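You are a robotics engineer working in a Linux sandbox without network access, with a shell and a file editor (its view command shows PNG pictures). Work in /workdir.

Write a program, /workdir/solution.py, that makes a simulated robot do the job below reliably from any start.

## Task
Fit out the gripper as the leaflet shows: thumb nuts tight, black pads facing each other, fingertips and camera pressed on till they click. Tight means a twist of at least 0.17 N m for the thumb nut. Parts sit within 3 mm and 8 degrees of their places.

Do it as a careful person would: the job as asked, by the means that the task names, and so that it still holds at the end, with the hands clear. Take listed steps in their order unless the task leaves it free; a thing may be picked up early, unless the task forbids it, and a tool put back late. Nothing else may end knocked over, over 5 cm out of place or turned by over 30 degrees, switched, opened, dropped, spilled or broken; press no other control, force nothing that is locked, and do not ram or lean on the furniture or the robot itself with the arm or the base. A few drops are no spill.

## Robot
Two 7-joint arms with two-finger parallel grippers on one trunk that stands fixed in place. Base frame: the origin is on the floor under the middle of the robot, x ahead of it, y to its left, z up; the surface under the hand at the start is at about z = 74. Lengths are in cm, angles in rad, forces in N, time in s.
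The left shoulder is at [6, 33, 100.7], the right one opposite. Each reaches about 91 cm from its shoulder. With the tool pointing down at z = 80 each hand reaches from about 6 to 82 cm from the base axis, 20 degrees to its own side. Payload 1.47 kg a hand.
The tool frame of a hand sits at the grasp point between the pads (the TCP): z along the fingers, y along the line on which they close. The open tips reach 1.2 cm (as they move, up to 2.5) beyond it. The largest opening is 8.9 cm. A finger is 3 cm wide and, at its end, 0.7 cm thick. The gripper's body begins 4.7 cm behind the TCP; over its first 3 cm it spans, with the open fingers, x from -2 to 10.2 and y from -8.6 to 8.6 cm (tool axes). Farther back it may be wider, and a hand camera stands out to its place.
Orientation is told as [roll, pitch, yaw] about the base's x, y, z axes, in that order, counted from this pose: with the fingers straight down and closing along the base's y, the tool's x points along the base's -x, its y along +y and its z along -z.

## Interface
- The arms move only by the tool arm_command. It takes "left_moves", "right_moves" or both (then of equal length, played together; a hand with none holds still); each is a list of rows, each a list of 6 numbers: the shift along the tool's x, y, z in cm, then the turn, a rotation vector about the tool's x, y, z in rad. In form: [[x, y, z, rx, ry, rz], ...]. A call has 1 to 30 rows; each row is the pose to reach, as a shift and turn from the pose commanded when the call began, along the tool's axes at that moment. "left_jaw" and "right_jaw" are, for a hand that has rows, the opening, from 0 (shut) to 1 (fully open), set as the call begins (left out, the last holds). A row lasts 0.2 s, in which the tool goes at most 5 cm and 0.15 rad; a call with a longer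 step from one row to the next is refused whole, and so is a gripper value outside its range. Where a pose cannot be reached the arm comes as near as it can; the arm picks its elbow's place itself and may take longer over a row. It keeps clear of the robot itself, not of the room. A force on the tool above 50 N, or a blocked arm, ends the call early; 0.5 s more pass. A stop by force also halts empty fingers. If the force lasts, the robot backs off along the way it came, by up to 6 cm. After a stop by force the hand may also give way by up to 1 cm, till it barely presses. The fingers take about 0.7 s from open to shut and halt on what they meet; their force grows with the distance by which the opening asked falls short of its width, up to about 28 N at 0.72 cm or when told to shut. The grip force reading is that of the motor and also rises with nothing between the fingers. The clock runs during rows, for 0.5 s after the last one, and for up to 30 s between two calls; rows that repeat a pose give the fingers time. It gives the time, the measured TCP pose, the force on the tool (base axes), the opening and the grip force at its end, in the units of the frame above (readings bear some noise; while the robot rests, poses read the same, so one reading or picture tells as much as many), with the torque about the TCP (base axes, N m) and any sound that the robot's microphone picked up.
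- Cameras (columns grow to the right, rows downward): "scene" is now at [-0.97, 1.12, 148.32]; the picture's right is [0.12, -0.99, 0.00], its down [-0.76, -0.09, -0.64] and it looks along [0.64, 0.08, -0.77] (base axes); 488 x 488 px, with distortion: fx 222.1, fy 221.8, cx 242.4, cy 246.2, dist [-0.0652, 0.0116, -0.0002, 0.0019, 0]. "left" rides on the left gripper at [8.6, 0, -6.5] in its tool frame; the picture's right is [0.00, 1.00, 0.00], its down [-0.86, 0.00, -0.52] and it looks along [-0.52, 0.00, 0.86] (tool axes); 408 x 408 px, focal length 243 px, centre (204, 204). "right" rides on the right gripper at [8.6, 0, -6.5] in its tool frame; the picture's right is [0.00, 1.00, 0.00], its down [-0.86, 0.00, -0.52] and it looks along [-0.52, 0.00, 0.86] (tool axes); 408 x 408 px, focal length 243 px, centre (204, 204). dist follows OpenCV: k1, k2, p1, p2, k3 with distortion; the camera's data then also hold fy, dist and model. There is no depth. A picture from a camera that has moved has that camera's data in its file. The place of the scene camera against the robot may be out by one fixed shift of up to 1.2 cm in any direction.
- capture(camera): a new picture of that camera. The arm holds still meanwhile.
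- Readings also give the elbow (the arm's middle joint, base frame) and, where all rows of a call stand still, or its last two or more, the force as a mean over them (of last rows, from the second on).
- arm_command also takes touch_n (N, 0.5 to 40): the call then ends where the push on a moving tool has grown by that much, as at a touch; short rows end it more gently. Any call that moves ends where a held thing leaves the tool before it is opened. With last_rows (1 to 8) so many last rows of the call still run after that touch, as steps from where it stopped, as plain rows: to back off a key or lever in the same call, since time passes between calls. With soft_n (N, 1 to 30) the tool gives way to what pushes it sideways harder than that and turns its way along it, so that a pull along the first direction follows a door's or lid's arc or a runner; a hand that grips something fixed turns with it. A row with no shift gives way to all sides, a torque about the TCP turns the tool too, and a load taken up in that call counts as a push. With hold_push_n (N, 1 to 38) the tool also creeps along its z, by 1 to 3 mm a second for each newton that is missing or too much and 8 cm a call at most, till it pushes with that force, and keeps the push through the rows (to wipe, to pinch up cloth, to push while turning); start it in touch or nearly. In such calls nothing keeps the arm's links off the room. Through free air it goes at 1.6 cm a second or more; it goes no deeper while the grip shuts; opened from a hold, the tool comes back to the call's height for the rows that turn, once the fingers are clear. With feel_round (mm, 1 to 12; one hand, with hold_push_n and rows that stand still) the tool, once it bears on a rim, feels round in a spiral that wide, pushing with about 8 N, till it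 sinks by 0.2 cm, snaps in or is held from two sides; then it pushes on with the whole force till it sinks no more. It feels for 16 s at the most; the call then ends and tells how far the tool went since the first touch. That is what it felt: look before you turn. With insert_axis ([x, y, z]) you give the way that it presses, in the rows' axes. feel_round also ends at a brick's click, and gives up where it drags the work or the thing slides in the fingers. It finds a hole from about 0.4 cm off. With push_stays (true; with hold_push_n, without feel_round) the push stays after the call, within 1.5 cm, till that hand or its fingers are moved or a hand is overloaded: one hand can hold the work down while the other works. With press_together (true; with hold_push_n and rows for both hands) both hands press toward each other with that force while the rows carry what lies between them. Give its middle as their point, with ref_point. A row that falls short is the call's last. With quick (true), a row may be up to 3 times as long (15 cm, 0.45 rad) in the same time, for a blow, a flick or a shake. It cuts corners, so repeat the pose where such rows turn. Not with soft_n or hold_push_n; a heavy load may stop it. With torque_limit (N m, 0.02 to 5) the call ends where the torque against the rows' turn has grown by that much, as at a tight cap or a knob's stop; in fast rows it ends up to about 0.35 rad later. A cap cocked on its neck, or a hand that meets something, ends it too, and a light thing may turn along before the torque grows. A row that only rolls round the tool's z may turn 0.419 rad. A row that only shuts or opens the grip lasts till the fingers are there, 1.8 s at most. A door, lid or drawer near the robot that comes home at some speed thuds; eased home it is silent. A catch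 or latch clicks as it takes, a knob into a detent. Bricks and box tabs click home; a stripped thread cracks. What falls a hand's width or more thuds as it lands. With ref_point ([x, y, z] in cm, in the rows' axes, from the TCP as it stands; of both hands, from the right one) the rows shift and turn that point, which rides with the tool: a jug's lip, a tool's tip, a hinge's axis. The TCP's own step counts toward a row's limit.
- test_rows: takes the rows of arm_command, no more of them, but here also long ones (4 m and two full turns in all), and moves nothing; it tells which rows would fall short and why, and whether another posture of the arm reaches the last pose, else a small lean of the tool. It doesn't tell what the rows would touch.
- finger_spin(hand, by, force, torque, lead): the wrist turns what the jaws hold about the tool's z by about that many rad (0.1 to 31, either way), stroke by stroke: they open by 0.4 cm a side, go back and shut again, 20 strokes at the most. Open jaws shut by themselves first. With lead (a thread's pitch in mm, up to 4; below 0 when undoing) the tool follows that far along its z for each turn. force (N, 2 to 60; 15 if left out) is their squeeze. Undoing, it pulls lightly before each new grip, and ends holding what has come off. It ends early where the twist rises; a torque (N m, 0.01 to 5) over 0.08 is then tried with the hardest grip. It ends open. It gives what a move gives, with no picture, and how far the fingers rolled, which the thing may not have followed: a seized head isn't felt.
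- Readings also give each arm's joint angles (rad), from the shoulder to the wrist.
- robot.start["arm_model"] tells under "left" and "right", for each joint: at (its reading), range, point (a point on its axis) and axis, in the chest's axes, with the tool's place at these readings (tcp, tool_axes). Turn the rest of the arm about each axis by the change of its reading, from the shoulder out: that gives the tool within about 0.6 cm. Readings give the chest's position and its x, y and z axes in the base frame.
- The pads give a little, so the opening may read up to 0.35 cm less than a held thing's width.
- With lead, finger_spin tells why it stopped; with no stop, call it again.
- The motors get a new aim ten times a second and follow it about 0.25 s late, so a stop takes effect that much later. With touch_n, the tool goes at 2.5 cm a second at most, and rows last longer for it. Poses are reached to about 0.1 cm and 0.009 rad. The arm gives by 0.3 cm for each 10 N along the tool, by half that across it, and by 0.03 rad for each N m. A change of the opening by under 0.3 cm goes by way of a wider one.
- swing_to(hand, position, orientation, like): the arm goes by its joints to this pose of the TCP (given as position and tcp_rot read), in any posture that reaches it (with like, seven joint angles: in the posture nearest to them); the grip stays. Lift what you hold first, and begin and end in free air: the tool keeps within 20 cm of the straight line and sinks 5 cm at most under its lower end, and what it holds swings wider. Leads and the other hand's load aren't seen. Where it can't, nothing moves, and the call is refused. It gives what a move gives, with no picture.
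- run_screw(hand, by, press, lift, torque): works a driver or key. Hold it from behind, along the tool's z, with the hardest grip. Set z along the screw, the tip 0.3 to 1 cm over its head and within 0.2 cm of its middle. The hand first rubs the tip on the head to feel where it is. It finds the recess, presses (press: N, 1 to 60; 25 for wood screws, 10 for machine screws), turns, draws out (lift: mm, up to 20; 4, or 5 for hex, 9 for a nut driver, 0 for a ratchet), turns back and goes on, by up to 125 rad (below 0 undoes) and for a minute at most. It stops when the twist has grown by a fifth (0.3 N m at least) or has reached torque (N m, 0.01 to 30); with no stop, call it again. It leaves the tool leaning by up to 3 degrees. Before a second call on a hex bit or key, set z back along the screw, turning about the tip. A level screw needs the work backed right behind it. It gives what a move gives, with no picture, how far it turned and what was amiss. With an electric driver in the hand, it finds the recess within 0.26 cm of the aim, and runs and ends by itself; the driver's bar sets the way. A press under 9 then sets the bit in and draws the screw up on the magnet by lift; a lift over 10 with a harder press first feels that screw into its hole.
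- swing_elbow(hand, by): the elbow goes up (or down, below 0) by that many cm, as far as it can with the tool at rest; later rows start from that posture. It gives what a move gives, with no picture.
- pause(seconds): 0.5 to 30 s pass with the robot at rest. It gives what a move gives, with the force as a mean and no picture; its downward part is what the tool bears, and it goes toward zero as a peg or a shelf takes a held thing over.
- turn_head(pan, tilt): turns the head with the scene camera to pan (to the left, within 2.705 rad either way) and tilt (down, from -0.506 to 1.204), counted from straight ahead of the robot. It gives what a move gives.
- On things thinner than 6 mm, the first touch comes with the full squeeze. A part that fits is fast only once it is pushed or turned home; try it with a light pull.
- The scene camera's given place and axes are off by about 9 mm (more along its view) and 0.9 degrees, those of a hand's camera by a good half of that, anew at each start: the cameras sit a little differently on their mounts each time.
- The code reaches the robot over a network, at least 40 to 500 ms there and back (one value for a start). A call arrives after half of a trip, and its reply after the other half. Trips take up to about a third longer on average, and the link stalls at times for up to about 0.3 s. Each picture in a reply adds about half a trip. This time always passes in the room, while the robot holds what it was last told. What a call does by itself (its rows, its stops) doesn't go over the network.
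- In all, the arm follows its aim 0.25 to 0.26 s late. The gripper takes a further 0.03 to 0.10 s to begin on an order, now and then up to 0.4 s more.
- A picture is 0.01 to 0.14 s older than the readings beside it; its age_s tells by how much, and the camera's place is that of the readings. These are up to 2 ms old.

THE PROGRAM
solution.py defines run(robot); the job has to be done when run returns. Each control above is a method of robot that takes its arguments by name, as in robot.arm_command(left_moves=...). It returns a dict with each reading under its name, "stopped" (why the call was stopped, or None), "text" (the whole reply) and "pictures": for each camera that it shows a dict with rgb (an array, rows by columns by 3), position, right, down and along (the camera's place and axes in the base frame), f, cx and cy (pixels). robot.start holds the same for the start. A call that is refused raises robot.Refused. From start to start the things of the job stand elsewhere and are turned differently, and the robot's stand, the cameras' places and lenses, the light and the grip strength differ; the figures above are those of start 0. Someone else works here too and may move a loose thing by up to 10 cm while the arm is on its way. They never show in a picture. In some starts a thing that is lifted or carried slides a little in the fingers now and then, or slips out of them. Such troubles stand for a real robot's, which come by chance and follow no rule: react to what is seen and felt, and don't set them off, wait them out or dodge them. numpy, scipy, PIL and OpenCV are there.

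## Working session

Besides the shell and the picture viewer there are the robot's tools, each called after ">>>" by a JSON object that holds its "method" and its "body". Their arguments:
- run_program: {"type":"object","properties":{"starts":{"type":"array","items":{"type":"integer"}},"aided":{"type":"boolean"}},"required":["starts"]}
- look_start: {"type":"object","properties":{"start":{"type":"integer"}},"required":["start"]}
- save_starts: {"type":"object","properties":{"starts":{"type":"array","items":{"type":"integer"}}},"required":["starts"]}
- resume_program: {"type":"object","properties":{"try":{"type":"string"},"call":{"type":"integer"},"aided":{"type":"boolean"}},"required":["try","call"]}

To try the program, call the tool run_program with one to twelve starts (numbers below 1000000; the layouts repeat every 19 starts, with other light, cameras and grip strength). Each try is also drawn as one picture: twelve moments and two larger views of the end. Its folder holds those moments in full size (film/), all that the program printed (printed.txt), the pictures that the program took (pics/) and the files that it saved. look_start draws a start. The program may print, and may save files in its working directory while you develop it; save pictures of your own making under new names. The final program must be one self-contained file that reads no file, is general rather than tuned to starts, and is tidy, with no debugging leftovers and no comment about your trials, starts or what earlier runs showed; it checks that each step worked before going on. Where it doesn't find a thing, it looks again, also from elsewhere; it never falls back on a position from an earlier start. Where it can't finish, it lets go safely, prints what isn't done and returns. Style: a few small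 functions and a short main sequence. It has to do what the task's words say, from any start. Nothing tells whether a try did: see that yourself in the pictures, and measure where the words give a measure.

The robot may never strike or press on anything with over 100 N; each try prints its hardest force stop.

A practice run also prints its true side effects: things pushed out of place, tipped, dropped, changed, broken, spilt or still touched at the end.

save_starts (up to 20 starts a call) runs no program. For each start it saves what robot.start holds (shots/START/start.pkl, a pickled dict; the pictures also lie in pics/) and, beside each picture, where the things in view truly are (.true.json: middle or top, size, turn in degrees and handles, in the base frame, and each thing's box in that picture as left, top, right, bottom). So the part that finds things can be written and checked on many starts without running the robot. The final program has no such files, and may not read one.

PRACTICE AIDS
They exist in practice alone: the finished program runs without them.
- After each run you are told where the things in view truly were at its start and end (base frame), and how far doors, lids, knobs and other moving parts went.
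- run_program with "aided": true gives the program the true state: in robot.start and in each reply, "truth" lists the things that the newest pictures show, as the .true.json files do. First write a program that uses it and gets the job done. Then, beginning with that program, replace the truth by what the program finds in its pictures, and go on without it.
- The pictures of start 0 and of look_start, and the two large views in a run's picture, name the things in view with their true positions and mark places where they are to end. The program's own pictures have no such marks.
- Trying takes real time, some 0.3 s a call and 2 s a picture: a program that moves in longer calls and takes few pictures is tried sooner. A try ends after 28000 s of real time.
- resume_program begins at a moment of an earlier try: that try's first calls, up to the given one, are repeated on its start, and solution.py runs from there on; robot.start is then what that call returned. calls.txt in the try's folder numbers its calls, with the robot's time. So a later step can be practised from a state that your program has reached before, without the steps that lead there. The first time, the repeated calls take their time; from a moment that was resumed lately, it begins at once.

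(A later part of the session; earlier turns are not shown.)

```bash
cd /workdir; python3 dev/build.py; cat src/1_geo.py src/2_parts.py src/3_arm.py
```

```text
"""Fits out the gripper on its stand: plate, body, fingers, thumb nuts, fingertips and wrist camera.

Things are found by matching their shapes to the pictures of the hand cameras. Lengths are in cm.
"""
import collections
import contextlib
import copy
import functools
import itertools

import cv2
import numpy as np
from scipy.spatial.transform import Rotation

UP = np.array([0.0, 0.0, 1.0])


class Trouble(Exception):
    """A step did not work, and may be tried again."""


class Stuck(Exception):
    """The job cannot be finished."""


# ---------------------------------------------------------------- geometry

def pose(p=(0, 0, 0), turn=(0, 0, 0)):
    """4x4 pose from a position and a rotation vector."""
    T = np.eye(4)
    T[:3, :3] = cv2.Rodrigues(np.asarray(turn, float))[0]
    T[:3, 3] = p
    return T


def flat(x, y, z, yaw=0.0):
    return pose((x, y, z), (0, 0, yaw))


def inv(T):
    return np.linalg.inv(T)


def apply(T, points):
    return np.asarray(points) @ np.swapaxes(T[..., :3, :3], -1, -2) + (T[:3, 3] if T.ndim == 2 else T[:, None, :3, 3])


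def raised(T, height):
    return pose(UP * height) @ T


def nudged(T, step):
    """The pose shifted and turned about its own origin, along the base's axes."""
    return pose(T[:3, 3] + step[:3], step[3:]) @ pose(-T[:3, 3]) @ T


def turn_of(T):
    return Rotation.from_matrix(T[:3, :3]).as_rotvec()


def yaw_of(T):
    return np.arctan2(T[1, 0], T[0, 0])


def apart(A, B):
    """Distance and angle between two poses."""
    return np.linalg.norm(A[:3, 3] - B[:3, 3]), np.linalg.norm(turn_of(A @ inv(B)))


def wrap(angle):
    return (angle + np.pi) % (2 * np.pi) - np.pi


def unit(v):
    return v / (np.linalg.norm(v, axis=-1, keepdims=True) + 1e-12)


def grid(*axes):
    return np.stack(np.meshgrid(*axes, indexing="ij"), -1).reshape(-1, len(axes))


def spaced(lo, hi, gap):
    return np.linspace(lo, hi, int(np.ceil((hi - lo) / gap)) + 1)


class Box:
    def __init__(self, x, y, z, paint=None, bevel=0.0):
        self.lo, self.hi = np.array([x, y, z], float).T
        self.paint, self.bevel = paint, bevel

    def distance(self, P):
        q = np.maximum(self.lo - P, P - self.hi)
        return np.linalg.norm(np.maximum(q, 0), axis=-1) + np.minimum(q.max(-1), 0)

    def hides(self, P, eye, shrink):
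        ray = eye - P + 1e-9
        a, b = (self.lo + shrink - P) / ray, (self.hi - shrink - P) / ray
        near, far = np.minimum(a, b).max(-1), np.maximum(a, b).min(-1)
        return (near < far) & (far > 0) & (near < 1) & (self.hi - self.lo > 2 * shrink).all()

    def skin(self, gap):
        P = grid(*[spaced(a, b, gap) for a, b in zip(self.lo, self.hi)])
        return P[self.distance(P) > -1e-6]

    def edges(self, eye, gap):
        r = self.bevel
        for k in range(3):
            i, j = (k + 1) % 3, (k + 2) % 3
            n = int((self.hi[k] - self.lo[k] - 2 * r) / gap + 0.37)
            for si, sj in itertools.product((-1, 1), repeat=2):
                corner = np.zeros(3)
                corner[i] = self.hi[i] if si > 0 else self.lo[i]
                corner[j] = self.hi[j] if sj > 0 else self.lo[j]
                facing = int(si * (eye[i] - corner[i]) > 0) + int(sj * (eye[j] - corner[j]) > 0)
                if n < 1 or facing == 0 or (facing == 2 and r > 0.15):
                    continue
                out, side = np.zeros((2, 3))
                out[[i, j]] = si, sj
                side[[i, j]] = (si, sj) if facing == 2 else (corner[j] - eye[j], eye[i] - corner[i])
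                P = np.tile(corner + r * (unit(side) * np.sign(side @ out) - out), (n, 1))
                P[:, k] = self.lo[k] + r + (np.arange(n) + 0.5) / n * (self.hi[k] - self.lo[k] - 2 * r)
                yield P, np.tile(np.eye(3)[k], (n, 1))


class Rod:
    """Upright cylinder; with no height it is a ring on a face."""

    def __init__(self, x, y, r, z, paint=None, bevel=0.0):
        self.lo, self.hi = np.array([x - r, y - r, z[0]], float), np.array([x + r, y + r, z[1]], float)
        self.xy, self.r, self.paint, self.bevel = np.array([x, y], float), r, paint, bevel

    def distance(self, P):
        q = np.stack([np.linalg.norm(P[..., :2] - self.xy, axis=-1) - self.r,
                      np.maximum(self.lo[2] - P[..., 2], P[..., 2] - self.hi[2])], -1)
        return np.linalg.norm(np.maximum(q, 0), axis=-1) + np.minimum(q.max(-1), 0)

    def hides(self, P, eye, shrink):
        ray = eye - P + 1e-9
        a, b = (self.lo[2] + shrink - P[:, 2]) / ray[:, 2], (self.hi[2] - shrink - P[:, 2]) / ray[:, 2]
        near, far = np.maximum(np.minimum(a, b), 0), np.minimum(np.maximum(a, b), 1)
        off = P[:, :2] - self.xy
        t = np.clip(-(off * ray[:, :2]).sum(1) / (ray[:, :2] ** 2).sum(1), near, far)
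        miss = np.linalg.norm(off + t[:, None] * ray[:, :2], axis=1)
        return (near < far) & (miss < self.r - shrink) & (self.hi[2] - self.lo[2] > 2 * shrink)

    def skin(self, gap):
        r, a, z = grid(spaced(0, self.r, gap)[1:], spaced(0, 2 * np.pi, min(1.6, gap / self.r))[1:],
                       spaced(self.lo[2], self.hi[2], gap)).T
        P = np.c_[self.xy[0] + r * np.cos(a), self.xy[1] + r * np.sin(a), z]
        return P[self.distance(P) > -1e-6]

    def edges(self, eye, gap):
        n = max(6, int(2 * np.pi * self.r / gap))
        a = np.arange(n) * 2 * np.pi / n
        out = np.c_[np.cos(a), np.sin(a), np.zeros(n)]
        along = np.c_[-np.sin(a), np.cos(a), np.zeros(n)]
        height = self.hi[2] - self.lo[2]
        for z, up in [(self.hi[2], 1), (self.lo[2], -1)][:2 if height else 1]:
            P = np.r_[self.xy, z] + self.r * out
            if self.bevel:
                both = out + UP * up
                side = unit(np.cross(along, eye - P))
                side *= np.sign((side * both).sum(1))[:, None]
                crease = (((eye - P) * out).sum(1) > 0) & (up * (eye[2] - z) > 0)
                side[crease] = unit(both[crease])
                P += self.bevel * (side - both)
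            yield P, along
        n = int((height - 2 * self.bevel) / gap + 0.37)
        away = eye[:2] - self.xy
        if n > 0 and np.linalg.norm(away) > self.r:
            for sign in (-1, 1):
                a = np.arctan2(away[1], away[0]) + sign * np.arccos(self.r / np.linalg.norm(away))
                P = np.tile(np.r_[self.xy + self.r * np.array([np.cos(a), np.sin(a)]), 0], (n, 1))
                P[:, 2] = self.lo[2] + self.bevel + (np.arange(n) + 0.5) / n * (height - 2 * self.bevel)
                yield P, np.tile(UP, (n, 1))


def hidden(solids, P, eye, margin=None):
    out = np.zeros(len(P), bool)
    for s in solids:
        out |= s.hides(P, eye, 0.02 + 0.45 * s.bevel if margin is None else -margin)
    return out


# ---------------------------------------------------------------- the things of the job

QUARTER = np.pi / 2


class Kind:
    """The shape of a thing, standing upright on z = 0, and how it is held and fitted.

    marks, sockets: outlines on its upper faces and on its underside; symmetry: equal looks per full turn;
    grips: (middle, axis along which the jaws close, width, cost); engage: how far it sinks over its pins;
    sides, backs: quarter turns about x and y in which it can lie, and from which one or two moves right it;
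    steady: the tilt from which it settles by itself.
    """

    def __init__(self, name, solids, marks=(), sockets=(), symmetry=1, grips=(), engage=0.0,
                 upright=(0, 0), sides=(), backs=(), steady=0.25):
        self.name, self.solids, self.marks, self.sockets = name, solids, list(marks), list(sockets)
        self.grips, self.engage, self.steady = grips, engage, steady
        self.twins = np.array([flat(0, 0, 0, 2 * np.pi * k / symmetry) for k in range(symmetry)])
        lo, hi = np.min([s.lo for s in solids], 0), np.max([s.hi for s in solids], 0)
        self.bounds = Box(*zip(lo, hi))
        self.middle, self.radius = (lo + hi) / 2, np.linalg.norm(hi - lo) / 2
        self.skin = np.vstack([s.skin(max(0.7, self.radius / 8)) for s in solids])
        turns = [pose(turn=(x * QUARTER, y * QUARTER, 0)) for x, y in (upright, *sides, *backs)]
        self.rests = np.array([self.resting(T) for T in turns])
        self.moves = np.array([0] + [1] * len(sides) + [2] * len(backs))

    def lowest(self, T):
        return apply(T, self.skin)[:, 2].min()

    def resting(self, T):
        """The thing turned like this, with its middle over the origin and its lowest point at z = 0."""
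        return pose(-np.r_[apply(T, self.middle)[:2], self.lowest(T)]) @ T

    def nearest_rest(self, T):
        """The number of the rest that is nearest to this pose, and that rest as this pose would come to it."""
        rests = self.rests[:, None] @ self.twins
        k, twin = np.unravel_index((rests[..., 2, :3] @ T[2, :3]).argmax(), rests.shape[:2])
        return k, rests[k, twin]

    def settled(self, T, floor):
        rest = self.nearest_rest(T)[1]
        return flat(*apply(T, self.middle)[:2], floor, yaw_of(T @ inv(rest))) @ rest

    def moves_to_right(self, T):
        return self.moves[self.nearest_rest(T)[0]]

    def turned(self, poses, T):
        """The angles between these poses and T, leaving out turns that change nothing."""
        traces = np.einsum("...ij,kij->...k", poses[..., :3, :3], (T @ self.twins)[:, :3, :3])
        return np.arccos(np.clip((traces.max(-1) - 1) / 2, -1, 1))

    def distance(self, P):
        return np.min([s.distance(P) for s in self.solids], 0)

    def spots(self):
        """Points spread evenly over the painted faces, the faces' normals and their paints."""
        P = np.random.default_rng(0).uniform(self.bounds.lo - 0.1, self.bounds.hi + 0.1, (200000, 3))
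        P = P[np.abs(self.distance(P) - 0.05) < 0.05]
        paints = np.array([s.paint or "" for s in self.solids])[np.argmin([s.distance(P) for s in self.solids], 0)]
        P, paints = P[paints != ""][:400], paints[paints != ""][:400]
        normals = unit(np.stack([self.distance(P + d) - self.distance(P - d) for d in 0.001 * np.eye(3)], 1))
        return P - 0.07 * normals, normals, paints

    def outline(self, eye, gap):
        """Points on the edges that can be seen from the eye, and the edges' directions."""
        points, tangents = [np.zeros((0, 3))], [np.zeros((0, 3))]
        for s in [s for s in self.solids if s.paint] + self.marks + (self.sockets if eye[2] < -2 else []):
            found = list(s.edges(eye, gap))
            if found:
                P, D = np.vstack([f[0] for f in found]), np.vstack([f[1] for f in found])
                free = np.ones(len(P), bool)
                for other in self.solids:
                    if other is not s and s.paint and other.paint == s.paint:
                        free &= other.distance(P) > 0.03 + s.bevel
                points.append(P[free])
                tangents.append(D[free])
        P, D = np.vstack(points), np.vstack(tangents)
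        keep = ~hidden(self.solids, P, eye)
        return P[keep], D[keep]


class Thing:
    def __init__(self, kind, T, fixed=False):
        self.kind, self.T, self.fixed, self.shifted = kind, T, fixed, False

    @property
    def middle(self):
        return apply(self.T, self.kind.middle)

    def gap(self, kind, T):
        """The distance to a thing of that kind at that pose."""
        return self.kind.distance(apply(inv(self.T) @ T, kind.skin)).min()


def both_sides(make):
    return [solid for s in (-1, 1) for solid in make(s)]


STAND = Kind("stand",
             [Box((-9.49, 4.98), (-8.99, 8.99), (0, 0.92), "slate"), Rod(0, 0, 3.6, (0.9, 1.58), "steel"),
              Rod(0, 0, 2.4, (1.58, 3)), Rod(0, 0, 3.16, (3, 4), "steel", 0.1),
              Rod(-6.6, 0, 0.9, (0.9, 4), "steel", 0.1)]
             + both_sides(lambda s: [Rod(0, 1.7 * s, 0.39, (3.7, 6.1), "steel", 0.2)]))
LEAFLET = Kind("leaflet", [Box((0, 0.1), (-21, 21), (0, 30.3), "paper"), Box((0.1, 0.4), (-21, 21), (0, 30.3)),
                           Box((0.3, 7), (-20.5, 20.5), (6, 30)), Box((7, 16), (-20.5, 20.5), (10, 20))],
               upright=(0, 1 / 3))
WALL = Kind("wall", [Box((-150, 150), (-20, 0), (-80, 120))])
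REST = Kind("plate rest",
            [Box((-2.9, 2.9), (-0.8, 0.8), (0, 0.6), "wood")]
            + both_sides(lambda s: [Box(sorted((2.9 * s, 4.1 * s)), (-4, 4), (0, 1.4), "wood")]), symmetry=2)
PLATE = Kind("camera plate",
             [Box((-8.8, 2.8), (-2.8, 2.8), (0, 0.69), "red"),
              Box((-7.17, -6.03), (-0.57, 0.57), (0.4, 1.62), "steel", 0.09)],
             marks=both_sides(lambda s: [Rod(0, 1.7 * s, 0.42, (0.69, 0.69))]),
             sockets=both_sides(lambda s: [Rod(0, 1.7 * s, 0.42, (0, 0))]),
             grips=[((x, 0, 0.5), 1, 5.6, cost) for x, cost in ((-1.5, 0), (0, 0.3), (-3, 0.5), (-5, 2), (-7, 4))],
             engage=2.1, sides=[(0, 1.933)], steady=1.1)
BODY = Kind("gripper body",
            [Box((-2.47, 2.47), (-7.97, 7.97), (1.75, 5.7), "blue", 0.42), Box((-2.3, 2.3), (-3, 3), (0, 1.75)),
             Box((-0.62, 0.62), (-3, 3), (5, 6.2), "steel")]
            + both_sides(lambda s: [Box((-1.4, 1.4), sorted((2.41 * s, 7.5 * s)), (5.3, 6.7), "black", 0.06),
                                    Rod(0, 3.7 * s, 0.3, (6.3, 7.7), "steel", 0.15),
                                    Rod(0, 6.3 * s, 0.29, (6.3, 8.33), "steel", 0.15)]),
            symmetry=2, grips=[((0, 0, 4.2), 0, 5.0, 0), ((0, 0, 3.25), 2, 6.45, 2)],
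            engage=1.4, sides=[(1, 0)], backs=[(0, 1)], steady=0.05)
FINGER = Kind("gripper finger",
              [Box((-3.11, 2.2), (-1.1, 1.1), (0, 0.79), "steel", 0.03),
               Box((1.93, 3.08), (-1.1, 1.1), (0, 5.87), "steel", 0.03),
               Box((2.22, 2.78), (-0.7, 0.7), (5.6, 7.31), "steel", 0.07)],
              marks=[Rod(x, 0, 0.305, (0.79, 0.79)) for x in (0.7, -1.9)],
              grips=[((2.5, 0, 4.6), 0, 1.2, 0), ((2.5, 0, 3.0), 1, 2.2, 3), ((2.5, 0, 4.6), 1, 2.2, 4),
                     ((-1, 0, 0.4), 2, 0.8, 4)],
              engage=1.6, sides=[(1, 0), (-1, 0), (0, 1), (0, -1.436)], steady=0.15)
NUT = Kind("thumb nut", [Rod(0, 0, 1.2, (0.45, 1.41), "brass", 0.08), Rod(0, 0, 0.75, (0, 0.45))],
           marks=[Rod(0, 0, 0.28, (1.41, 1.41))], sockets=[Rod(0, 0, 0.75, (0, 0.45)), Rod(0, 0, 0.28, (0, 0))],
           symmetry=24, grips=[((0, 0, 0.95), 1, 2.4, 0), ((0, 0, 0.7), 2, 1.4, 2)],
           engage=0.8, sides=[(0, 1)], backs=[(2, 0)], steady=0.35)
TIP = Kind("fingertip",
           [Box((-0.81, 0.81), (-1.29, 1.29), (0, 2.81), "orange", 0.09),
            Box((0.6, 1.08), (-1.19, 1.19), (0.37, 2.72), "black", 0.07)],
           sockets=[Box((-0.33, 0.33), (-0.75, 0.75), (0, 0))],
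           grips=[((0, 0, 1.8), 1, 2.6, 0), ((0.15, 0, 1.8), 0, 1.9, 0.5), ((0, 0, 1.4), 2, 2.8, 2)],
           engage=1.4, sides=[(1, 0), (-1, 0), (0, 1), (0, -1)], backs=[(2, 0)])
CAMERA = Kind("wrist camera",
              [Box((-1.5, 1.5), (-2.2, 2.2), (0, 2.85), "shell", 0.28),
               Box((-1.13, 1.13), (-1.93, 1.93), (2.7, 2.86), "black")],
              sockets=[Box((-0.6, 0.6), (-0.6, 0.6), (0, 0))],
              symmetry=2, grips=[((0, 0, 1.7), 1, 4.4, 0), ((0, 0, 1.7), 0, 3.0, 0), ((0, 0, 1.4), 2, 2.85, 2)],
              engage=0.9, sides=[(1, 0), (0, 1)], backs=[(2, 0)])


# ---------------------------------------------------------------- the arm and its hand

DOWN = np.diag([-1.0, 1.0, -1.0, 1.0])
OPEN = 8.89
UPPER_ARM, FOREARM, FOREARM_BEND = 29.77, 35.12, 0.2226
WRIST_OFFSET, WRIST_LENGTH, ROLL_LIMIT = 7.6, 24.7, 2.8
MOUNT = np.array([[0, -0.8567, -0.5158, 8.6], [1, 0, 0, 0], [0, -0.5158, 0.8567, -6.5], [0, 0, 0, 1]])
PALM = [Box((-2.2, 2.4), (-5.1, 5.1), (-9, -4.7)), Box((-3.6, 3.6), (-5, 5), (-15.5, -9)),
        Box((-5.8, -3), (-1.8, 1.8), (-12.3, -8.2)), Box((7.6, 11.3), (-1.5, 1.5), (-10.2, -6.4)),
        Box((3, 8), (-0.7, 0.7), (-13, -8.7)), Rod(0, 0, 5.4, (-19, -15.5)), Rod(0, 0, 4, (-30, -19))]
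PALM_SKIN = np.vstack([s.skin(gap) for s, gap in zip(PALM, (1.3, 1.9, 1.3, 1.3, 1.7, 2.7, 4))])
PALM_CORNERS = np.vstack([s.skin(12) for s in PALM])


def finger_end(width):
    """How far the fingers reach beyond the TCP at this opening."""
    return 5.5 * np.sqrt(1 - ((width / 2 - 0.9) / 5.5) ** 2) - 2.99


def jaw_solids(width):
    end, w = finger_end(width), width / 2
    steps = [(0.85, 0, 2), (1.3, 2, 4), (2.6, 4, 5), (3.6, 5, 8)]
    return both_sides(lambda s: [Box((-1.6, 1.6), sorted((s * w, s * (w + t))), (end - b, end - a))
                                 for t, a, b in steps]) + [Box((-2, 2.5), (-8.6, 8.6), (-14, -4.7))]


def hand_skin(width):
    """Points on the hand, in the tool frame, and the berth that each of them needs."""
    back = np.array([0, 0.5, 1, 1.5, 2, 2.6, 3.2, 3.9, 4.6, 5.4, 6.2, 7.2])
    thick = np.interp(back, [0, 4, 6.2, 7.2], [0.72, 2.0, 3.3, 5.1])
    P = np.array([(x, s * min(width / 2 + k * t, 8.6), finger_end(width) - d) for d, t in zip(back, thick)
                  for x in np.linspace(-1.55, 1.55, 6 if d < 2 else 4) for k in (0, 1) for s in (-1, 1)])
    berth = np.r_[0.1 + 0.05 * (finger_end(width) - P[:, 2]), np.interp(-PALM_SKIN[:, 2], [5, 30], [0.7, 2])]
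    return np.vstack([P, PALM_SKIN]), berth


def tool_pose(p, spin, lean=(0, 0)):
    """Tool pointing down, spun about the vertical, then leant by a level rotation vector."""
    return pose(p, (*lean, 0)) @ pose(turn=(0, 0, spin)) @ DOWN


def spin_and_lean(T):
    axis = np.cross(-UP, T[:3, 2])
    lean = unit(axis) * np.arctan2(np.linalg.norm(axis), -T[2, 2])
    return yaw_of(pose(turn=-lean) @ T @ DOWN), lean[:2]


class Hand:
    """One arm: its readings, its kinematics and the calls that move it."""

    def __init__(self, robot, name):
        self.robot, self.name, self.model = robot, name, robot.start["arm_model"][name]
        self.side = 1 if name == "left" else -1
        self.shoulder, self.home = np.array([6, 33 * self.side, 100.7]), (35, 33 * self.side, 102)
        self.mount, self.offsets, self.clicks = MOUNT, [], 0
        self.held = self.hold = self.grip = self.table_tint = None
        self.read(robot.start)
        self.aim = self.at

    def listen(self, reply):
        """Counts the clips that were heard to take, less those heard to come loose."""
        heard = reply.get("heard") or ""
        self.clicks += heard.count("snap") - heard.count("pop")
        return reply

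    def read(self, reply):
        self.reply = self.listen(reply)
        turn = Rotation.from_euler("xyz", reply[self.name + "_tcp_rot"]).as_rotvec()
        self.at = pose(reply[self.name + "_position"], turn) @ DOWN
        self.width = reply[self.name + "_gripper_width"]
        self.force = np.array(reply[self.name + "_force"])
        self.joints = np.array(reply[self.name + "_joint angles"])
        self.roll = self.side * self.joints[6]

    def posture(self, T):
        """For tool poses, with the elbow up: the reach to spare, the last joint's angle, the forearm's ends."""
        axis = T[..., :3, 2]
        root = T[..., :3, 3] - WRIST_LENGTH * axis - self.shoulder
        fore = unit(root * [1, 1, 0])
        for _ in range(4):
            out = unit(fore - (fore * axis).sum(-1, keepdims=True) * axis)
            wrist = root - WRIST_OFFSET * out
            span = np.linalg.norm(wrist, axis=-1)
            bend = np.arccos(np.clip((span ** 2 + FOREARM ** 2 - UPPER_ARM ** 2) / (2 * span * FOREARM), -1, 1))
            rise = (np.arcsin(wrist[..., 2] / span) - bend + FOREARM_BEND)[..., None]
            fore = unit(wrist * [1, 1, 0]) * np.cos(rise) + np.sin(rise) * UP
        roll = np.arctan2((T[..., :3, 1] * out).sum(-1), (T[..., :3, 0] * out).sum(-1))
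        flex = np.abs((fore * axis).sum(-1))
        spare = np.minimum(np.minimum(UPPER_ARM + FOREARM - span, span - 24), 40 * (0.93 - flex))
        wrist = wrist + self.shoulder
        return spare, roll, wrist, wrist - FOREARM * fore + 6.5 * unit(np.cross(fore, UP))

    def strain(self, T):
        """The cost of holding these poses; infinite where the arm cannot."""
        spare, roll, wrist, _ = self.posture(T)
        lean, across = np.arccos(np.clip(-T[..., 2, 2], -1, 1)), -self.side * wrist[..., 1]
        cost = 4 * lean + 1.5 * np.maximum(4 - spare, 0) + 2 * np.maximum(np.abs(roll) - 2, 0) + 0.2 * np.abs(roll)
        return np.where((spare > 0.8) & (np.abs(roll) < ROLL_LIMIT) & (lean < 1.3) & (across < 17), cost, np.inf)

    def line(self, A, B, step=4.0, turn_step=0.125):
        """Poses from A to B, spinning the way round that the last joint allows."""
        (spin_a, lean_a), (spin_b, lean_b) = spin_and_lean(A), spin_and_lean(B)
        roll = self.posture(B)[1] - (self.roll if A is self.aim else self.posture(A)[1])
        spin = roll + wrap(spin_b - spin_a - roll)
        turn = np.hypot(spin, np.linalg.norm(lean_b - lean_a))
        n = int(max(np.linalg.norm(B[:3, 3] - A[:3, 3]) / step, turn / turn_step)) + 1
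        return [tool_pose(A[:3, 3] + t * (B[:3, 3] - A[:3, 3]), spin_a + t * spin, lean_a + t * (lean_b - lean_a))
                for t in np.arange(1, n + 1) / n]

    def send(self, poses, width=None, **options):
        """One call through these poses; tells whether it ran to its end."""
        steps = [inv(self.aim) @ T for T in poses]
        options[self.name + "_moves"] = [np.r_[S[:3, 3], turn_of(S)].tolist() for S in steps]
        if width is not None:
            options[self.name + "_jaw"] = float(np.clip(width / OPEN, 0, 1))
        try:
            self.read(self.robot.arm_command(**options))
        except self.robot.Refused as refusal:
            raise Trouble(f"a move was refused ({refusal})") from refusal
        whole = not self.reply["stopped"] and "out of reach" not in self.reply["text"]
        off, turned = apart(self.at, poses[-1])
        astray = (off > 0.3 or turned > 0.02) and np.linalg.norm(self.force) < 2.5
        self.aim = poses[-1] if whole and not astray else self.at
        return whole

    def slide(self, T, step=2.0, **options):
        """A short straight move; tells whether it got there."""
        return self.send(self.line(self.aim, T, step)[:30], **options)

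    def go(self, T, step, **options):
        """A long straight move that keeps the elbow in its place; tells whether it got there."""
        poses = self.line(self.aim, T, step)
        while poses:
            if self.steady_rows(poses) < min(len(poses), 6):
                self.tuck_elbow()
            n = max(2, self.steady_rows(poses))
            if not self.send(poses[:n], **options):
                return False
            poses = poses[n:]
        return True

    def jacobian(self, joints):
        T, points, axes = np.eye(4), [], []
        for point, axis, turn in zip(self.model["point"], self.model["axis"], joints - self.model["at"]):
            points.append(apply(T, point))
            axes.append(T[:3, :3] @ axis)
            T = T @ pose(point, np.multiply(axis, turn)) @ inv(pose(point))
        return np.c_[np.cross(axes, apply(T, self.model["tcp"]) - np.array(points)), axes].T

    def swivel(self, joints, T):
        """How far the elbow has swung from its place: straight up, or on the right a little in from the wall."""
        wrist, elbow = (p[:2] - self.shoulder[:2] for p in self.posture(T)[2:])
        inward = np.clip((5 - elbow @ unit(wrist)) / 15, -0.4, 0.7) if self.name == "right" else 0
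        return joints[2] - joints[0] + np.arctan2(wrist[1], wrist[0]) - inward

    def steady_rows(self, poses):
        """Through how many of these poses the arm can go before its elbow has wandered too far."""
        joints, last = self.joints, self.aim
        for n, T in enumerate(poses[:25]):
            twist = np.r_[T[:3, 3] - last[:3, 3], turn_of(T @ inv(last))]
            joints, last = joints + np.linalg.pinv(self.jacobian(joints)) @ twist, T
            if abs(self.swivel(joints, T)) > 0.6:
                return n
        return n + 1

    def tuck_elbow(self):
        """Swings the elbow back to its place, a little at a time so that the tool stays where it is."""
        for _ in range(4):
            joints = self.joints
            for _ in range(25):
                step, swivel = 0.02 * np.linalg.svd(self.jacobian(joints))[2][-1], self.swivel(joints, self.aim)
                after = joints - step * np.sign((self.swivel(joints + step, self.aim) - swivel) * swivel)
                if abs(swivel) < 0.03 or abs(after[6]) > max(2.98, abs(joints[6])):
                    break
                joints = after
            if np.linalg.norm(joints - self.joints) < 0.15:
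                return
            angles = Rotation.from_matrix((self.aim @ DOWN)[:3, :3]).as_euler("xyz")
            with contextlib.suppress(self.robot.Refused):
                self.read(self.robot.swing_to(hand=self.name, position=self.aim[:3, 3].tolist(),
                                              orientation=angles.tolist(), like=joints.tolist()))
                if self.reply["stopped"]:
                    self.aim = self.at
                    raise Trouble(f"the {self.name} arm was stopped")

    def jaws(self, width):
        self.send([self.aim], width)

    def capture(self):
        """Takes a picture at rest."""
        self.send([self.aim])
        view = View(self, self.listen(self.robot.capture(camera=self.name))["pictures"][self.name])
        self.offsets.append(self.at[:3, 3] - (view.given @ inv(MOUNT))[:3, 3])
        return view
```

```bash
cd /workdir; cat src/4_vision.py src/5_find.py
```

```text
# ---------------------------------------------------------------- seeing

class View:
    """A picture of a hand camera."""

    def __init__(self, hand, picture):
        self.hand, self.jaws = hand, jaw_solids(hand.width)
        self.given = pose(picture["position"], turn_of(np.array([picture[k] for k in ("right", "down", "along")]).T))
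        self.f, self.centre = picture["f"], np.array([picture["cx"], picture["cy"]]) - 0.5
        rgb = picture["rgb"].astype(np.float32) / 255
        self.lab = cv2.GaussianBlur(cv2.cvtColor(rgb, cv2.COLOR_RGB2Lab) * np.float32([1, 1.5, 1.5]), (0, 0), 0.6)
        shade = np.log(cv2.GaussianBlur(rgb, (0, 0), 0.8) + 0.03)
        self.tint = np.float16(np.dstack([shade[..., 0] - shade[..., 1], shade[..., 2] - shade[..., 1], shade.mean(2)]))
        self.glare = rgb.max(2) > 0.93
        self.locate()

    def locate(self):
        self.tool = pose(np.median(self.hand.offsets or [np.zeros(3)], 0)) @ self.given @ inv(MOUNT)
        self.camera = self.tool @ self.hand.mount
        self.eye, self.inward = self.camera[:3, 3], inv(self.camera)

    def project(self, P):
        Q = apply(self.inward, P)
        return Q[..., :2] / np.maximum(Q[..., 2:], 1e-3) * self.f + self.centre

    def shows(self, P, others=()):
        """Which points are in the picture and hidden neither by the hand nor by other things."""
        uv = self.project(P)
        seen = (uv > 5).all(1) & (uv < np.array(self.glare.shape[::-1]) - [6, 24]).all(1)
        for solids, T, margin in [(self.jaws, self.tool, 0.2)] + [(t.kind.solids, t.T, 0.04) for t in others]:
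            if seen.any():
                back = inv(T)
                seen[seen] = ~hidden(solids, apply(back, P[seen]), apply(back, self.eye), margin)
        return seen

    def hull(self, uv, margin):
        mask = np.zeros(self.glare.shape, np.uint8)
        if len(uv):
            corners = cv2.convexHull(np.int32(np.clip(uv, -20000, 20000).round()))
            cv2.polylines(cv2.fillConvexPoly(mask, corners, 1), [corners], True, 1, margin)
        return mask > 0

    def cover(self, solid, T, margin=5):
        """The pixels that a solid takes up."""
        P = apply(T, solid.skin(np.linalg.norm(solid.hi - solid.lo) / 8))
        return self.hull(self.project(P[apply(self.inward, P)[:, 2] > 1]), margin)

    def table(self):
        """The pixels of the bare table, their tint, and the pixels that lie off the table or on the jaws."""
        hand, tint = self.hand, np.float32(self.tint)
        if hand.table_tint is None:
            hand.table_tint = np.median(tint[:len(tint) // 2], (0, 1))
        jaws = np.any([self.cover(s, self.tool, 15) for s in self.jaws], 0)
        bare = (np.abs(tint - hand.table_tint)[..., :2].max(2) < 0.03) & ~jaws
        bare = cv2.erode(bare.astype(np.uint8), np.ones((7, 7))) > 0
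        blind = jaws | ~self.hull(np.argwhere(bare)[:, ::-1], 3)
        return bare, np.median(tint[bare], 0) if bare.any() else hand.table_tint, blind

    def outline(self, thing, others=(), spacing=4.0):
        """The thing's visible edge points: their places, their pixels and the edges' normals in the picture."""
        gap = max(0.12, spacing * np.linalg.norm(thing.middle - self.eye) / self.f)
        P, D = thing.kind.outline(apply(inv(thing.T), self.eye), gap)
        P, D = apply(thing.T, P), D @ thing.T[:3, :3].T
        seen = self.shows(P, in_between(others, thing, self.eye))
        P, D = P[seen], D[seen]
        uv = self.project(P)
        return P, uv, unit(self.project(P + 0.01 * D) - uv)[:, ::-1] * [1, -1]

    def nearest_edges(self, uv, normal, reach):
        """The offset along each normal to the likeliest edge, and its strength."""
        t = np.arange(-reach - 1, reach + 1.01, 0.5)
        across = uv[:, None] + t[:, None] * normal[:, None]
        profile = sum(sample(self.lab, across + a * normal[:, None, ::-1] * [-1, 1]) for a in (-1, 0, 1)) / 3
        slope = np.linalg.norm(profile[:, 2:] - profile[:, :-2], axis=2)
        peak = (slope[:, 1:-1] >= slope[:, :-2]) & (slope[:, 1:-1] > slope[:, 2:])
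        merit = peak * np.sqrt(slope[:, 1:-1]) * np.exp(-(t[2:-2] / reach) ** 2)
        row, best = np.arange(len(uv)), merit.argmax(1)
        a, b, c = (slope[row, best + k] for k in range(3))
        return t[best + 2] + 0.5 * np.clip(0.5 * (a - c) / (a - 2 * b + c - 1e-9), -0.5, 0.5), b * (merit.max(1) > 0)


def sample(image, uv):
    return cv2.remap(image, uv.astype(np.float32), None, cv2.INTER_CUBIC, borderMode=cv2.BORDER_REPLICATE)


def in_between(others, thing, eye):
    """The other things that may hide a part of this one."""
    ray = thing.middle - eye
    return [t for t in others if t is not thing and t.kind.radius + thing.kind.radius > np.linalg.norm(
        t.middle - eye - np.clip((t.middle - eye) @ ray / (ray @ ray), 0, 1) * ray)]


def edge_equations(view, thing, others, reach):
    """Rows that tie each edge offset to a step of the thing and to a step of the camera on its mount."""
    P, uv, normal = view.outline(thing, others)
    if len(P) < 4:
        return np.zeros((0, 6)), np.zeros((0, 6)), np.zeros(0), np.zeros(0)
    offset, strength = view.nearest_edges(uv, normal, reach)
    Q = apply(view.inward, P)
    slope = np.c_[normal, -(normal * Q[:, :2]).sum(1) / Q[:, 2]] * view.f / Q[:, 2:]
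    world = slope @ view.camera[:3, :3].T
    return (np.c_[world, np.cross(P - thing.T[:3, 3], world)], -np.c_[slope, np.cross(Q, slope)],
            offset, np.clip((strength - 1) / 5, 0, 1))


def robust_step(J, offset, weight, reach, stiffness, gone):
    """Least squares that forgives stray edges, held to the prior from which it has already gone so far."""
    step = np.zeros(J.shape[1])
    for k in range(10):
        w = 4 * weight / (1 + ((offset - J @ step) / ((0.15 * reach + 0.1) * max(1, 4 - k))) ** 2) ** 2
        step = np.linalg.solve(J.T @ (J * w[:, None]) + stiffness, J.T @ (w * offset) - stiffness @ gone)
    return step


def fit(thing, views, spread, others=(), axes=np.eye(3), reaches=(4, 2.5, 1.5, 1.5)):
    """Moves the thing onto its edges; spread is how far it may shift and turn along and about the axes.

    Returns the share of its outline that then lies on an edge.
    """
    frame = np.kron(np.eye(2), axes)
    stiffness, gone = frame @ np.diag(np.array(spread, float) ** -2) @ frame.T, np.zeros(6)
    for reach in reaches:
        J, _, offset, weight = map(np.concatenate, zip(*[edge_equations(v, thing, others, reach) for v in views]))
        if len(J) < 8:
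            return 0.0
        step = robust_step(J, offset, weight, reach, stiffness, gone)
        thing.T, gone = nudged(thing.T, step), gone + step
    return np.sum(np.minimum(1, 2 * weight) * (np.abs(offset - J @ step) < 0.7)) / (len(J) + 5)


def calibrate(hands, stand, views):
    """Finds how each camera sits on its hand, along with the stand's place."""
    stiffness = np.diag(np.array([2, 2, 0.5, 1e-5, 1e-5, 0.1] + ([0.5] * 3 + [0.02] * 3) * len(hands)) ** -2.0)
    gone = np.zeros(len(stiffness))
    for hand in hands:
        hand.mount = MOUNT
    for reach in (12, 10, 7, 5, 3, 2, 1.5, 1.5):
        rows = []
        for view in views:
            view.locate()
            of_stand, of_camera, offset, weight = edge_equations(view, stand, (), reach)
            rows.append((np.hstack([of_stand] + [of_camera * (h is view.hand) for h in hands]), offset, weight))
        J, offset, weight = map(np.concatenate, zip(*rows))
        step = robust_step(J, offset, weight, reach, stiffness, gone)
        stand.T, gone = nudged(stand.T, step[:6]), gone + step
        for hand, change in zip(hands, step[6:].reshape(-1, 6)):
            hand.mount = hand.mount @ pose(change[:3], change[3:])
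    return np.mean(np.abs(offset - J @ step) < 0.7)


# ---------------------------------------------------------------- finding things

# log(red / green), log(blue / green) and log(brightness), less those of the table: mean and spread
PAINTS = {"table": ((0, 0, 0), (0.012, 0.014, 0.15)), "slate": ((0.08, 0.16, -0.42), (0.02, 0.025, 0.18)),
          "steel": ((0.075, 0.09, -0.1), (0.035, 0.04, 0.3)), "paper": ((0.11, 0.08, 0.3), (0.02, 0.02, 0.15)),
          "red": ((0.88, 0.06, -0.35), (0.16, 0.05, 0.25)), "blue": ((-0.13, 0.36, -0.6), (0.07, 0.1, 0.3)),
          "black": ((0.09, 0.09, -1.15), (0.06, 0.08, 0.35)), "brass": ((0.33, -0.8, -0.58), (0.06, 0.15, 0.3)),
          "orange": ((0.73, -0.64, -0.63), (0.07, 0.16, 0.35)), "wood": ((0.3, -0.21, -0.25), (0.04, 0.06, 0.4)),
          "shell": ((0.08, 0.11, -0.35), (0.025, 0.04, 0.35))}
DARKEST = np.float32([-9, -9, -1.35])
STRANGE = -1.5  # the misfit beyond which a pixel is taken for something else
SURE, FAIR = 1.1, 0.9  # merits of a match
CELL = 0.5
ON_FLOOR = (0.6, 0.6, 0.03, 1e-5, 1e-5, 0.15)
ANYHOW = (0.6, 0.6, 0.6, 0.15, 0.15, 0.15)
FLIPS = QUARTER * np.array([(0, 0, 2), (2, 0, 0), (0, 2, 0), (1, 0, 0), (-1, 0, 0), (0, 1, 0), (0, -1, 0)])

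# What is looked for: its kind, the height that it lies at, the things already known, and (view, votes) pairs
Search = collections.namedtuple("Search", "kind floor known evidence")


def misfit(tint, paint):
    mean, spread = np.float32(PAINTS[paint])
    blend = np.clip(tint @ (mean / spread ** 2) / (np.sum((mean / spread) ** 2) + 1e-6), 0.6, 1)
    return 4 * np.log1p((((tint - blend[..., None] * mean) / spread) ** 2).sum(-1) / 5) + np.log(spread).sum()


def votes_for(paints, view, known):
    """How much each pixel speaks for each paint (up to 1) or against it, beside the things already known."""
    _, table_tint, blind = view.table
    tint = np.maximum(np.float32(view.tint) - table_tint, DARKEST)
    usual, taken = np.minimum(misfit(tint, "table"), STRANGE), np.zeros_like(blind)
    for thing in known:
        for solid in thing.kind.solids:
            mask = view.cover(solid, thing.T)
            if solid.paint in (None, "paper"):
                blind = blind | mask
            else:
                taken |= mask
                usual[mask] = np.minimum(usual[mask], misfit(tint[mask], solid.paint))
    votes = np.tanh((usual - np.array([misfit(tint, paint) for paint in paints])) / 2)
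    glare = view.glare & (tint[..., 2] > 0.05) & ~taken
    for metal, least in (("steel", -0.5), ("brass", -1)):
        votes[paints == metal] = np.maximum(votes[paints == metal], np.where(glare, 0.5, least))
    votes = np.where(taken, np.maximum(votes, -0.25), votes) * ~blind
    return np.pad(np.float16(votes), ((0, 0), (1, 1), (1, 1)))


def search_for(kind, floor, known, views):
    return Search(kind, floor, known, [(view, votes_for(np.unique(kind.spots[2]), view, known)) for view in views])


def votes_at(view, votes, P, paint=0):
    u, v = np.moveaxis(np.clip(view.project(P) + 1.5, 0, np.array(votes.shape[:0:-1]) - 1).astype(int), -1, 0)
    return np.float32(votes[paint, v, u])


def telling(kind, poses):
    """The spots' normals, and which spots show their paint: the sides of steel only mirror the table."""
    N = kind.spots[1] @ np.swapaxes(poses[..., :3, :3], -1, -2)
    return N, N[..., 2] > np.where(kind.spots[2] == "steel", 0.6, -0.6)


def likely_poses(search, centre, reach, turns):
    """Yields, for one likely place after another, the poses in which the thing best fills its colours."""
    kind, centre = search.kind, np.r_[centre[:2], search.floor]
    n, rim = int(reach / CELL), int(kind.radius / CELL) + 2
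    side = np.arange(-n - rim, n + rim + 1) * CELL
    main = np.unique(kind.spots[2], return_counts=True)[1] > 0.12 * len(kind.spots[2])
    any_paint = [(view, votes[main].max(0, keepdims=True)) for view, votes in search.evidence]

    @functools.lru_cache(None)
    def layer(k):
        P = centre + grid(side, side, [(k + 0.5) * 2 * CELL])
        votes = np.array([votes_at(view, votes, P) for view, votes in any_paint])
        return (votes.sum(0) / (np.abs(votes).sum(0) + 1.5)).reshape(len(side), -1)

    def filled(T):
        P = apply(T, kind.spots[0][telling(kind, T)[1]][:70])
        cells = np.floor(P / [CELL, CELL, 2 * CELL] + [rim + 0.5, rim + 0.5, 0]).astype(int)
        return sum(layer(k)[i:i + 2 * n + 1, j:j + 2 * n + 1] for i, j, k in cells) / len(P)

    scores, places = np.array([filled(T).ravel() for T in turns]), grid(side[rim:-rim], side[rim:-rim], [0])
    while np.isfinite(scores).any():
        near = np.flatnonzero(np.linalg.norm(places - places[scores.max(0).argmax()], axis=1) < 1 + kind.radius / 2)
        best = near[np.argsort(-scores[:, near], 1)[:, :8]]
        poses = np.repeat(turns, best.shape[1], 0)
        poses[:, :3, 3] += centre + places[best.ravel()]
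        yield poses
        scores[:, near] = -np.inf


def support(search, poses):
    """For each pose, the votes on the thing's faces summed over the views, and how many were cast."""
    kind = search.kind
    P, paint = apply(poses, kind.spots[0]), np.unique(kind.spots[2], return_inverse=True)[1]
    N, counts = telling(kind, poses)
    total, cast = np.zeros((2, len(poses)))
    for view, votes in search.evidence:
        votes = np.maximum((N * unit(view.eye - P)).sum(2), 0) * counts * votes_at(view, votes, P, paint)
        total, cast = total + votes.sum(1), cast + np.abs(votes).sum(1)
    return np.array([total, cast]) / (0.4 * counts.sum(1).mean())


def breed(search, poses, spread):
    """Breeds these poses toward the one that the colours support best."""
    rng, middle = np.random.default_rng(0), pose(search.kind.middle)
    for scale in (2, 1.5, 1.5, 1, 1, 0.7, 0.7, 0.4):
        poses = poses[np.argsort(-support(search, poses)[0])[:15]]
        young = [nudged(T @ middle, scale * rng.normal(0, spread) * rng.random()) for T in np.repeat(poses, 5, 0)]
        poses = np.concatenate([poses, young @ inv(middle)])
    return poses[support(search, poses)[0].argmax()]


def flipped(thing, turn):
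    """The thing's pose after a turn about the middle of its first solid."""
    middle = (thing.kind.solids[0].lo + thing.kind.solids[0].hi) / 2
    return thing.T @ pose(middle, turn) @ pose(-middle)


def wrong_face(search, T):
    """Whether the pictures speak against this face of the plate being up: one is red all over, one has the boss."""
    up, against = np.sign(T[2, 2]), 0
    top = apply(T, [(-6.6, 0, 0.35 + 1.27 * up)])
    for view, _ in search.evidence:
        if up * T[:3, 2] @ unit(view.eye - top[0]) > 0.6 and view.shows(top, search.known)[0]:
            u, v = view.project(top[0]).round().astype(int)
            against += up * np.sign(view.tint[v, u, 0] - view.table[1][0] - 0.38)
    return against > 0


def judged(search, T, spread):
    """Fits the thing from this pose on; gives its merit, by edges, colours and likelihood, and the thing."""
    thing = Thing(search.kind, T)
    edges = fit(thing, [view for view, _ in search.evidence], spread, search.known, reaches=(6, 4, 2.5, 1.5, 1.5))
    votes, cast = support(search, thing.T[None])[:, 0]
    sunk = max(0, search.floor - thing.kind.lowest(thing.T) - 0.1)
    unlikely = 0.12 * (spread is ANYHOW) + sunk + 0.015 * thing.kind.moves_to_right(thing.T)
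    if thing.kind is PLATE and wrong_face(search, thing.T):
        unlikely += 0.7
    return edges + 0.7 * votes / (cast + 0.5) - unlikely, thing


def best_of(matches):
    return max(matches, key=lambda match: match[0], default=(0.0, None))


def best_at(search, poses, flips):
    """The best match among the turns that are likely at one place, and among those that look much like it."""
    kind, middle = search.kind, apply(poses[0], search.kind.middle)
    evidence = [e for e in search.evidence if e[0].shows(apply(poses[0], kind.spots[0][:30]), search.known).any()]
    search = search._replace(evidence=sorted(evidence, key=lambda e: np.linalg.norm(e[0].eye - middle))[:9])
    scores, matches = support(search, poses)[0], []
    least = max(0.6 * scores.max(), 0.1)
    while scores.max() > least and len(matches) < 8 and best_of(matches)[0] < 1.35:
        alike = kind.turned(poses, poses[scores.argmax()]) < 0.7
        scores[alike] = 0
        matches += [judged(search, breed(search, poses[alike], spread), spread)
                    for spread in ((ON_FLOOR, ANYHOW) if kind.grips else (ON_FLOOR,))]
    seen = []
    while best_of(matches)[0] > 0.3 and best_of(matches)[1] not in seen and len(seen) < 3:
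        seen.append(best_of(matches)[1])
        for T in [flipped(seen[-1], turn) for turn in flips]:
            matches.append(judged(search, kind.settled(T, search.floor), ON_FLOOR))
            matches += [judged(search, T, ANYHOW)] if kind.grips else []
    return best_of(matches)


def find(search, centre, reach, fallen=False):
    """The best match round a point: its merit, and the thing or None."""
    kind, matches = search.kind, []
    yaws = np.radians(np.arange(-45, 46, 9) if kind is LEAFLET else np.arange(0, 360, 15))
    turns = np.array([flat(0, 0, 0, yaw) @ rest for rest in kind.rests[:None if fallen else 1] for yaw in yaws])
    flips = FLIPS if fallen and kind.grips else FLIPS[:kind in (STAND, PLATE, TIP)]
    for poses in itertools.islice(likely_poses(search, centre, reach, turns), 6):
        matches.append(best_at(search, poses, flips))
        if matches[-1][0] > SURE:
            break
    return best_of(matches)


def refit(search, T):
    """The best match at a known place, with the thing flat on the floor or else as it was."""
    return best_of([judged(search, search.kind.settled(T, search.floor), ON_FLOOR), judged(search, T, ANYHOW)])


def table_outline(views, height):
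    """The corners of the piece of the table that these pictures show."""
    side = np.arange(-120, 120.0)
    P = grid(side[120:], side, [height])
    votes = np.array([votes_at(view, np.pad(view.table[0], 1)[None], P) for view in views])
    return cv2.convexHull(np.float32(P[votes.any(0), :2]))[:, 0]
```

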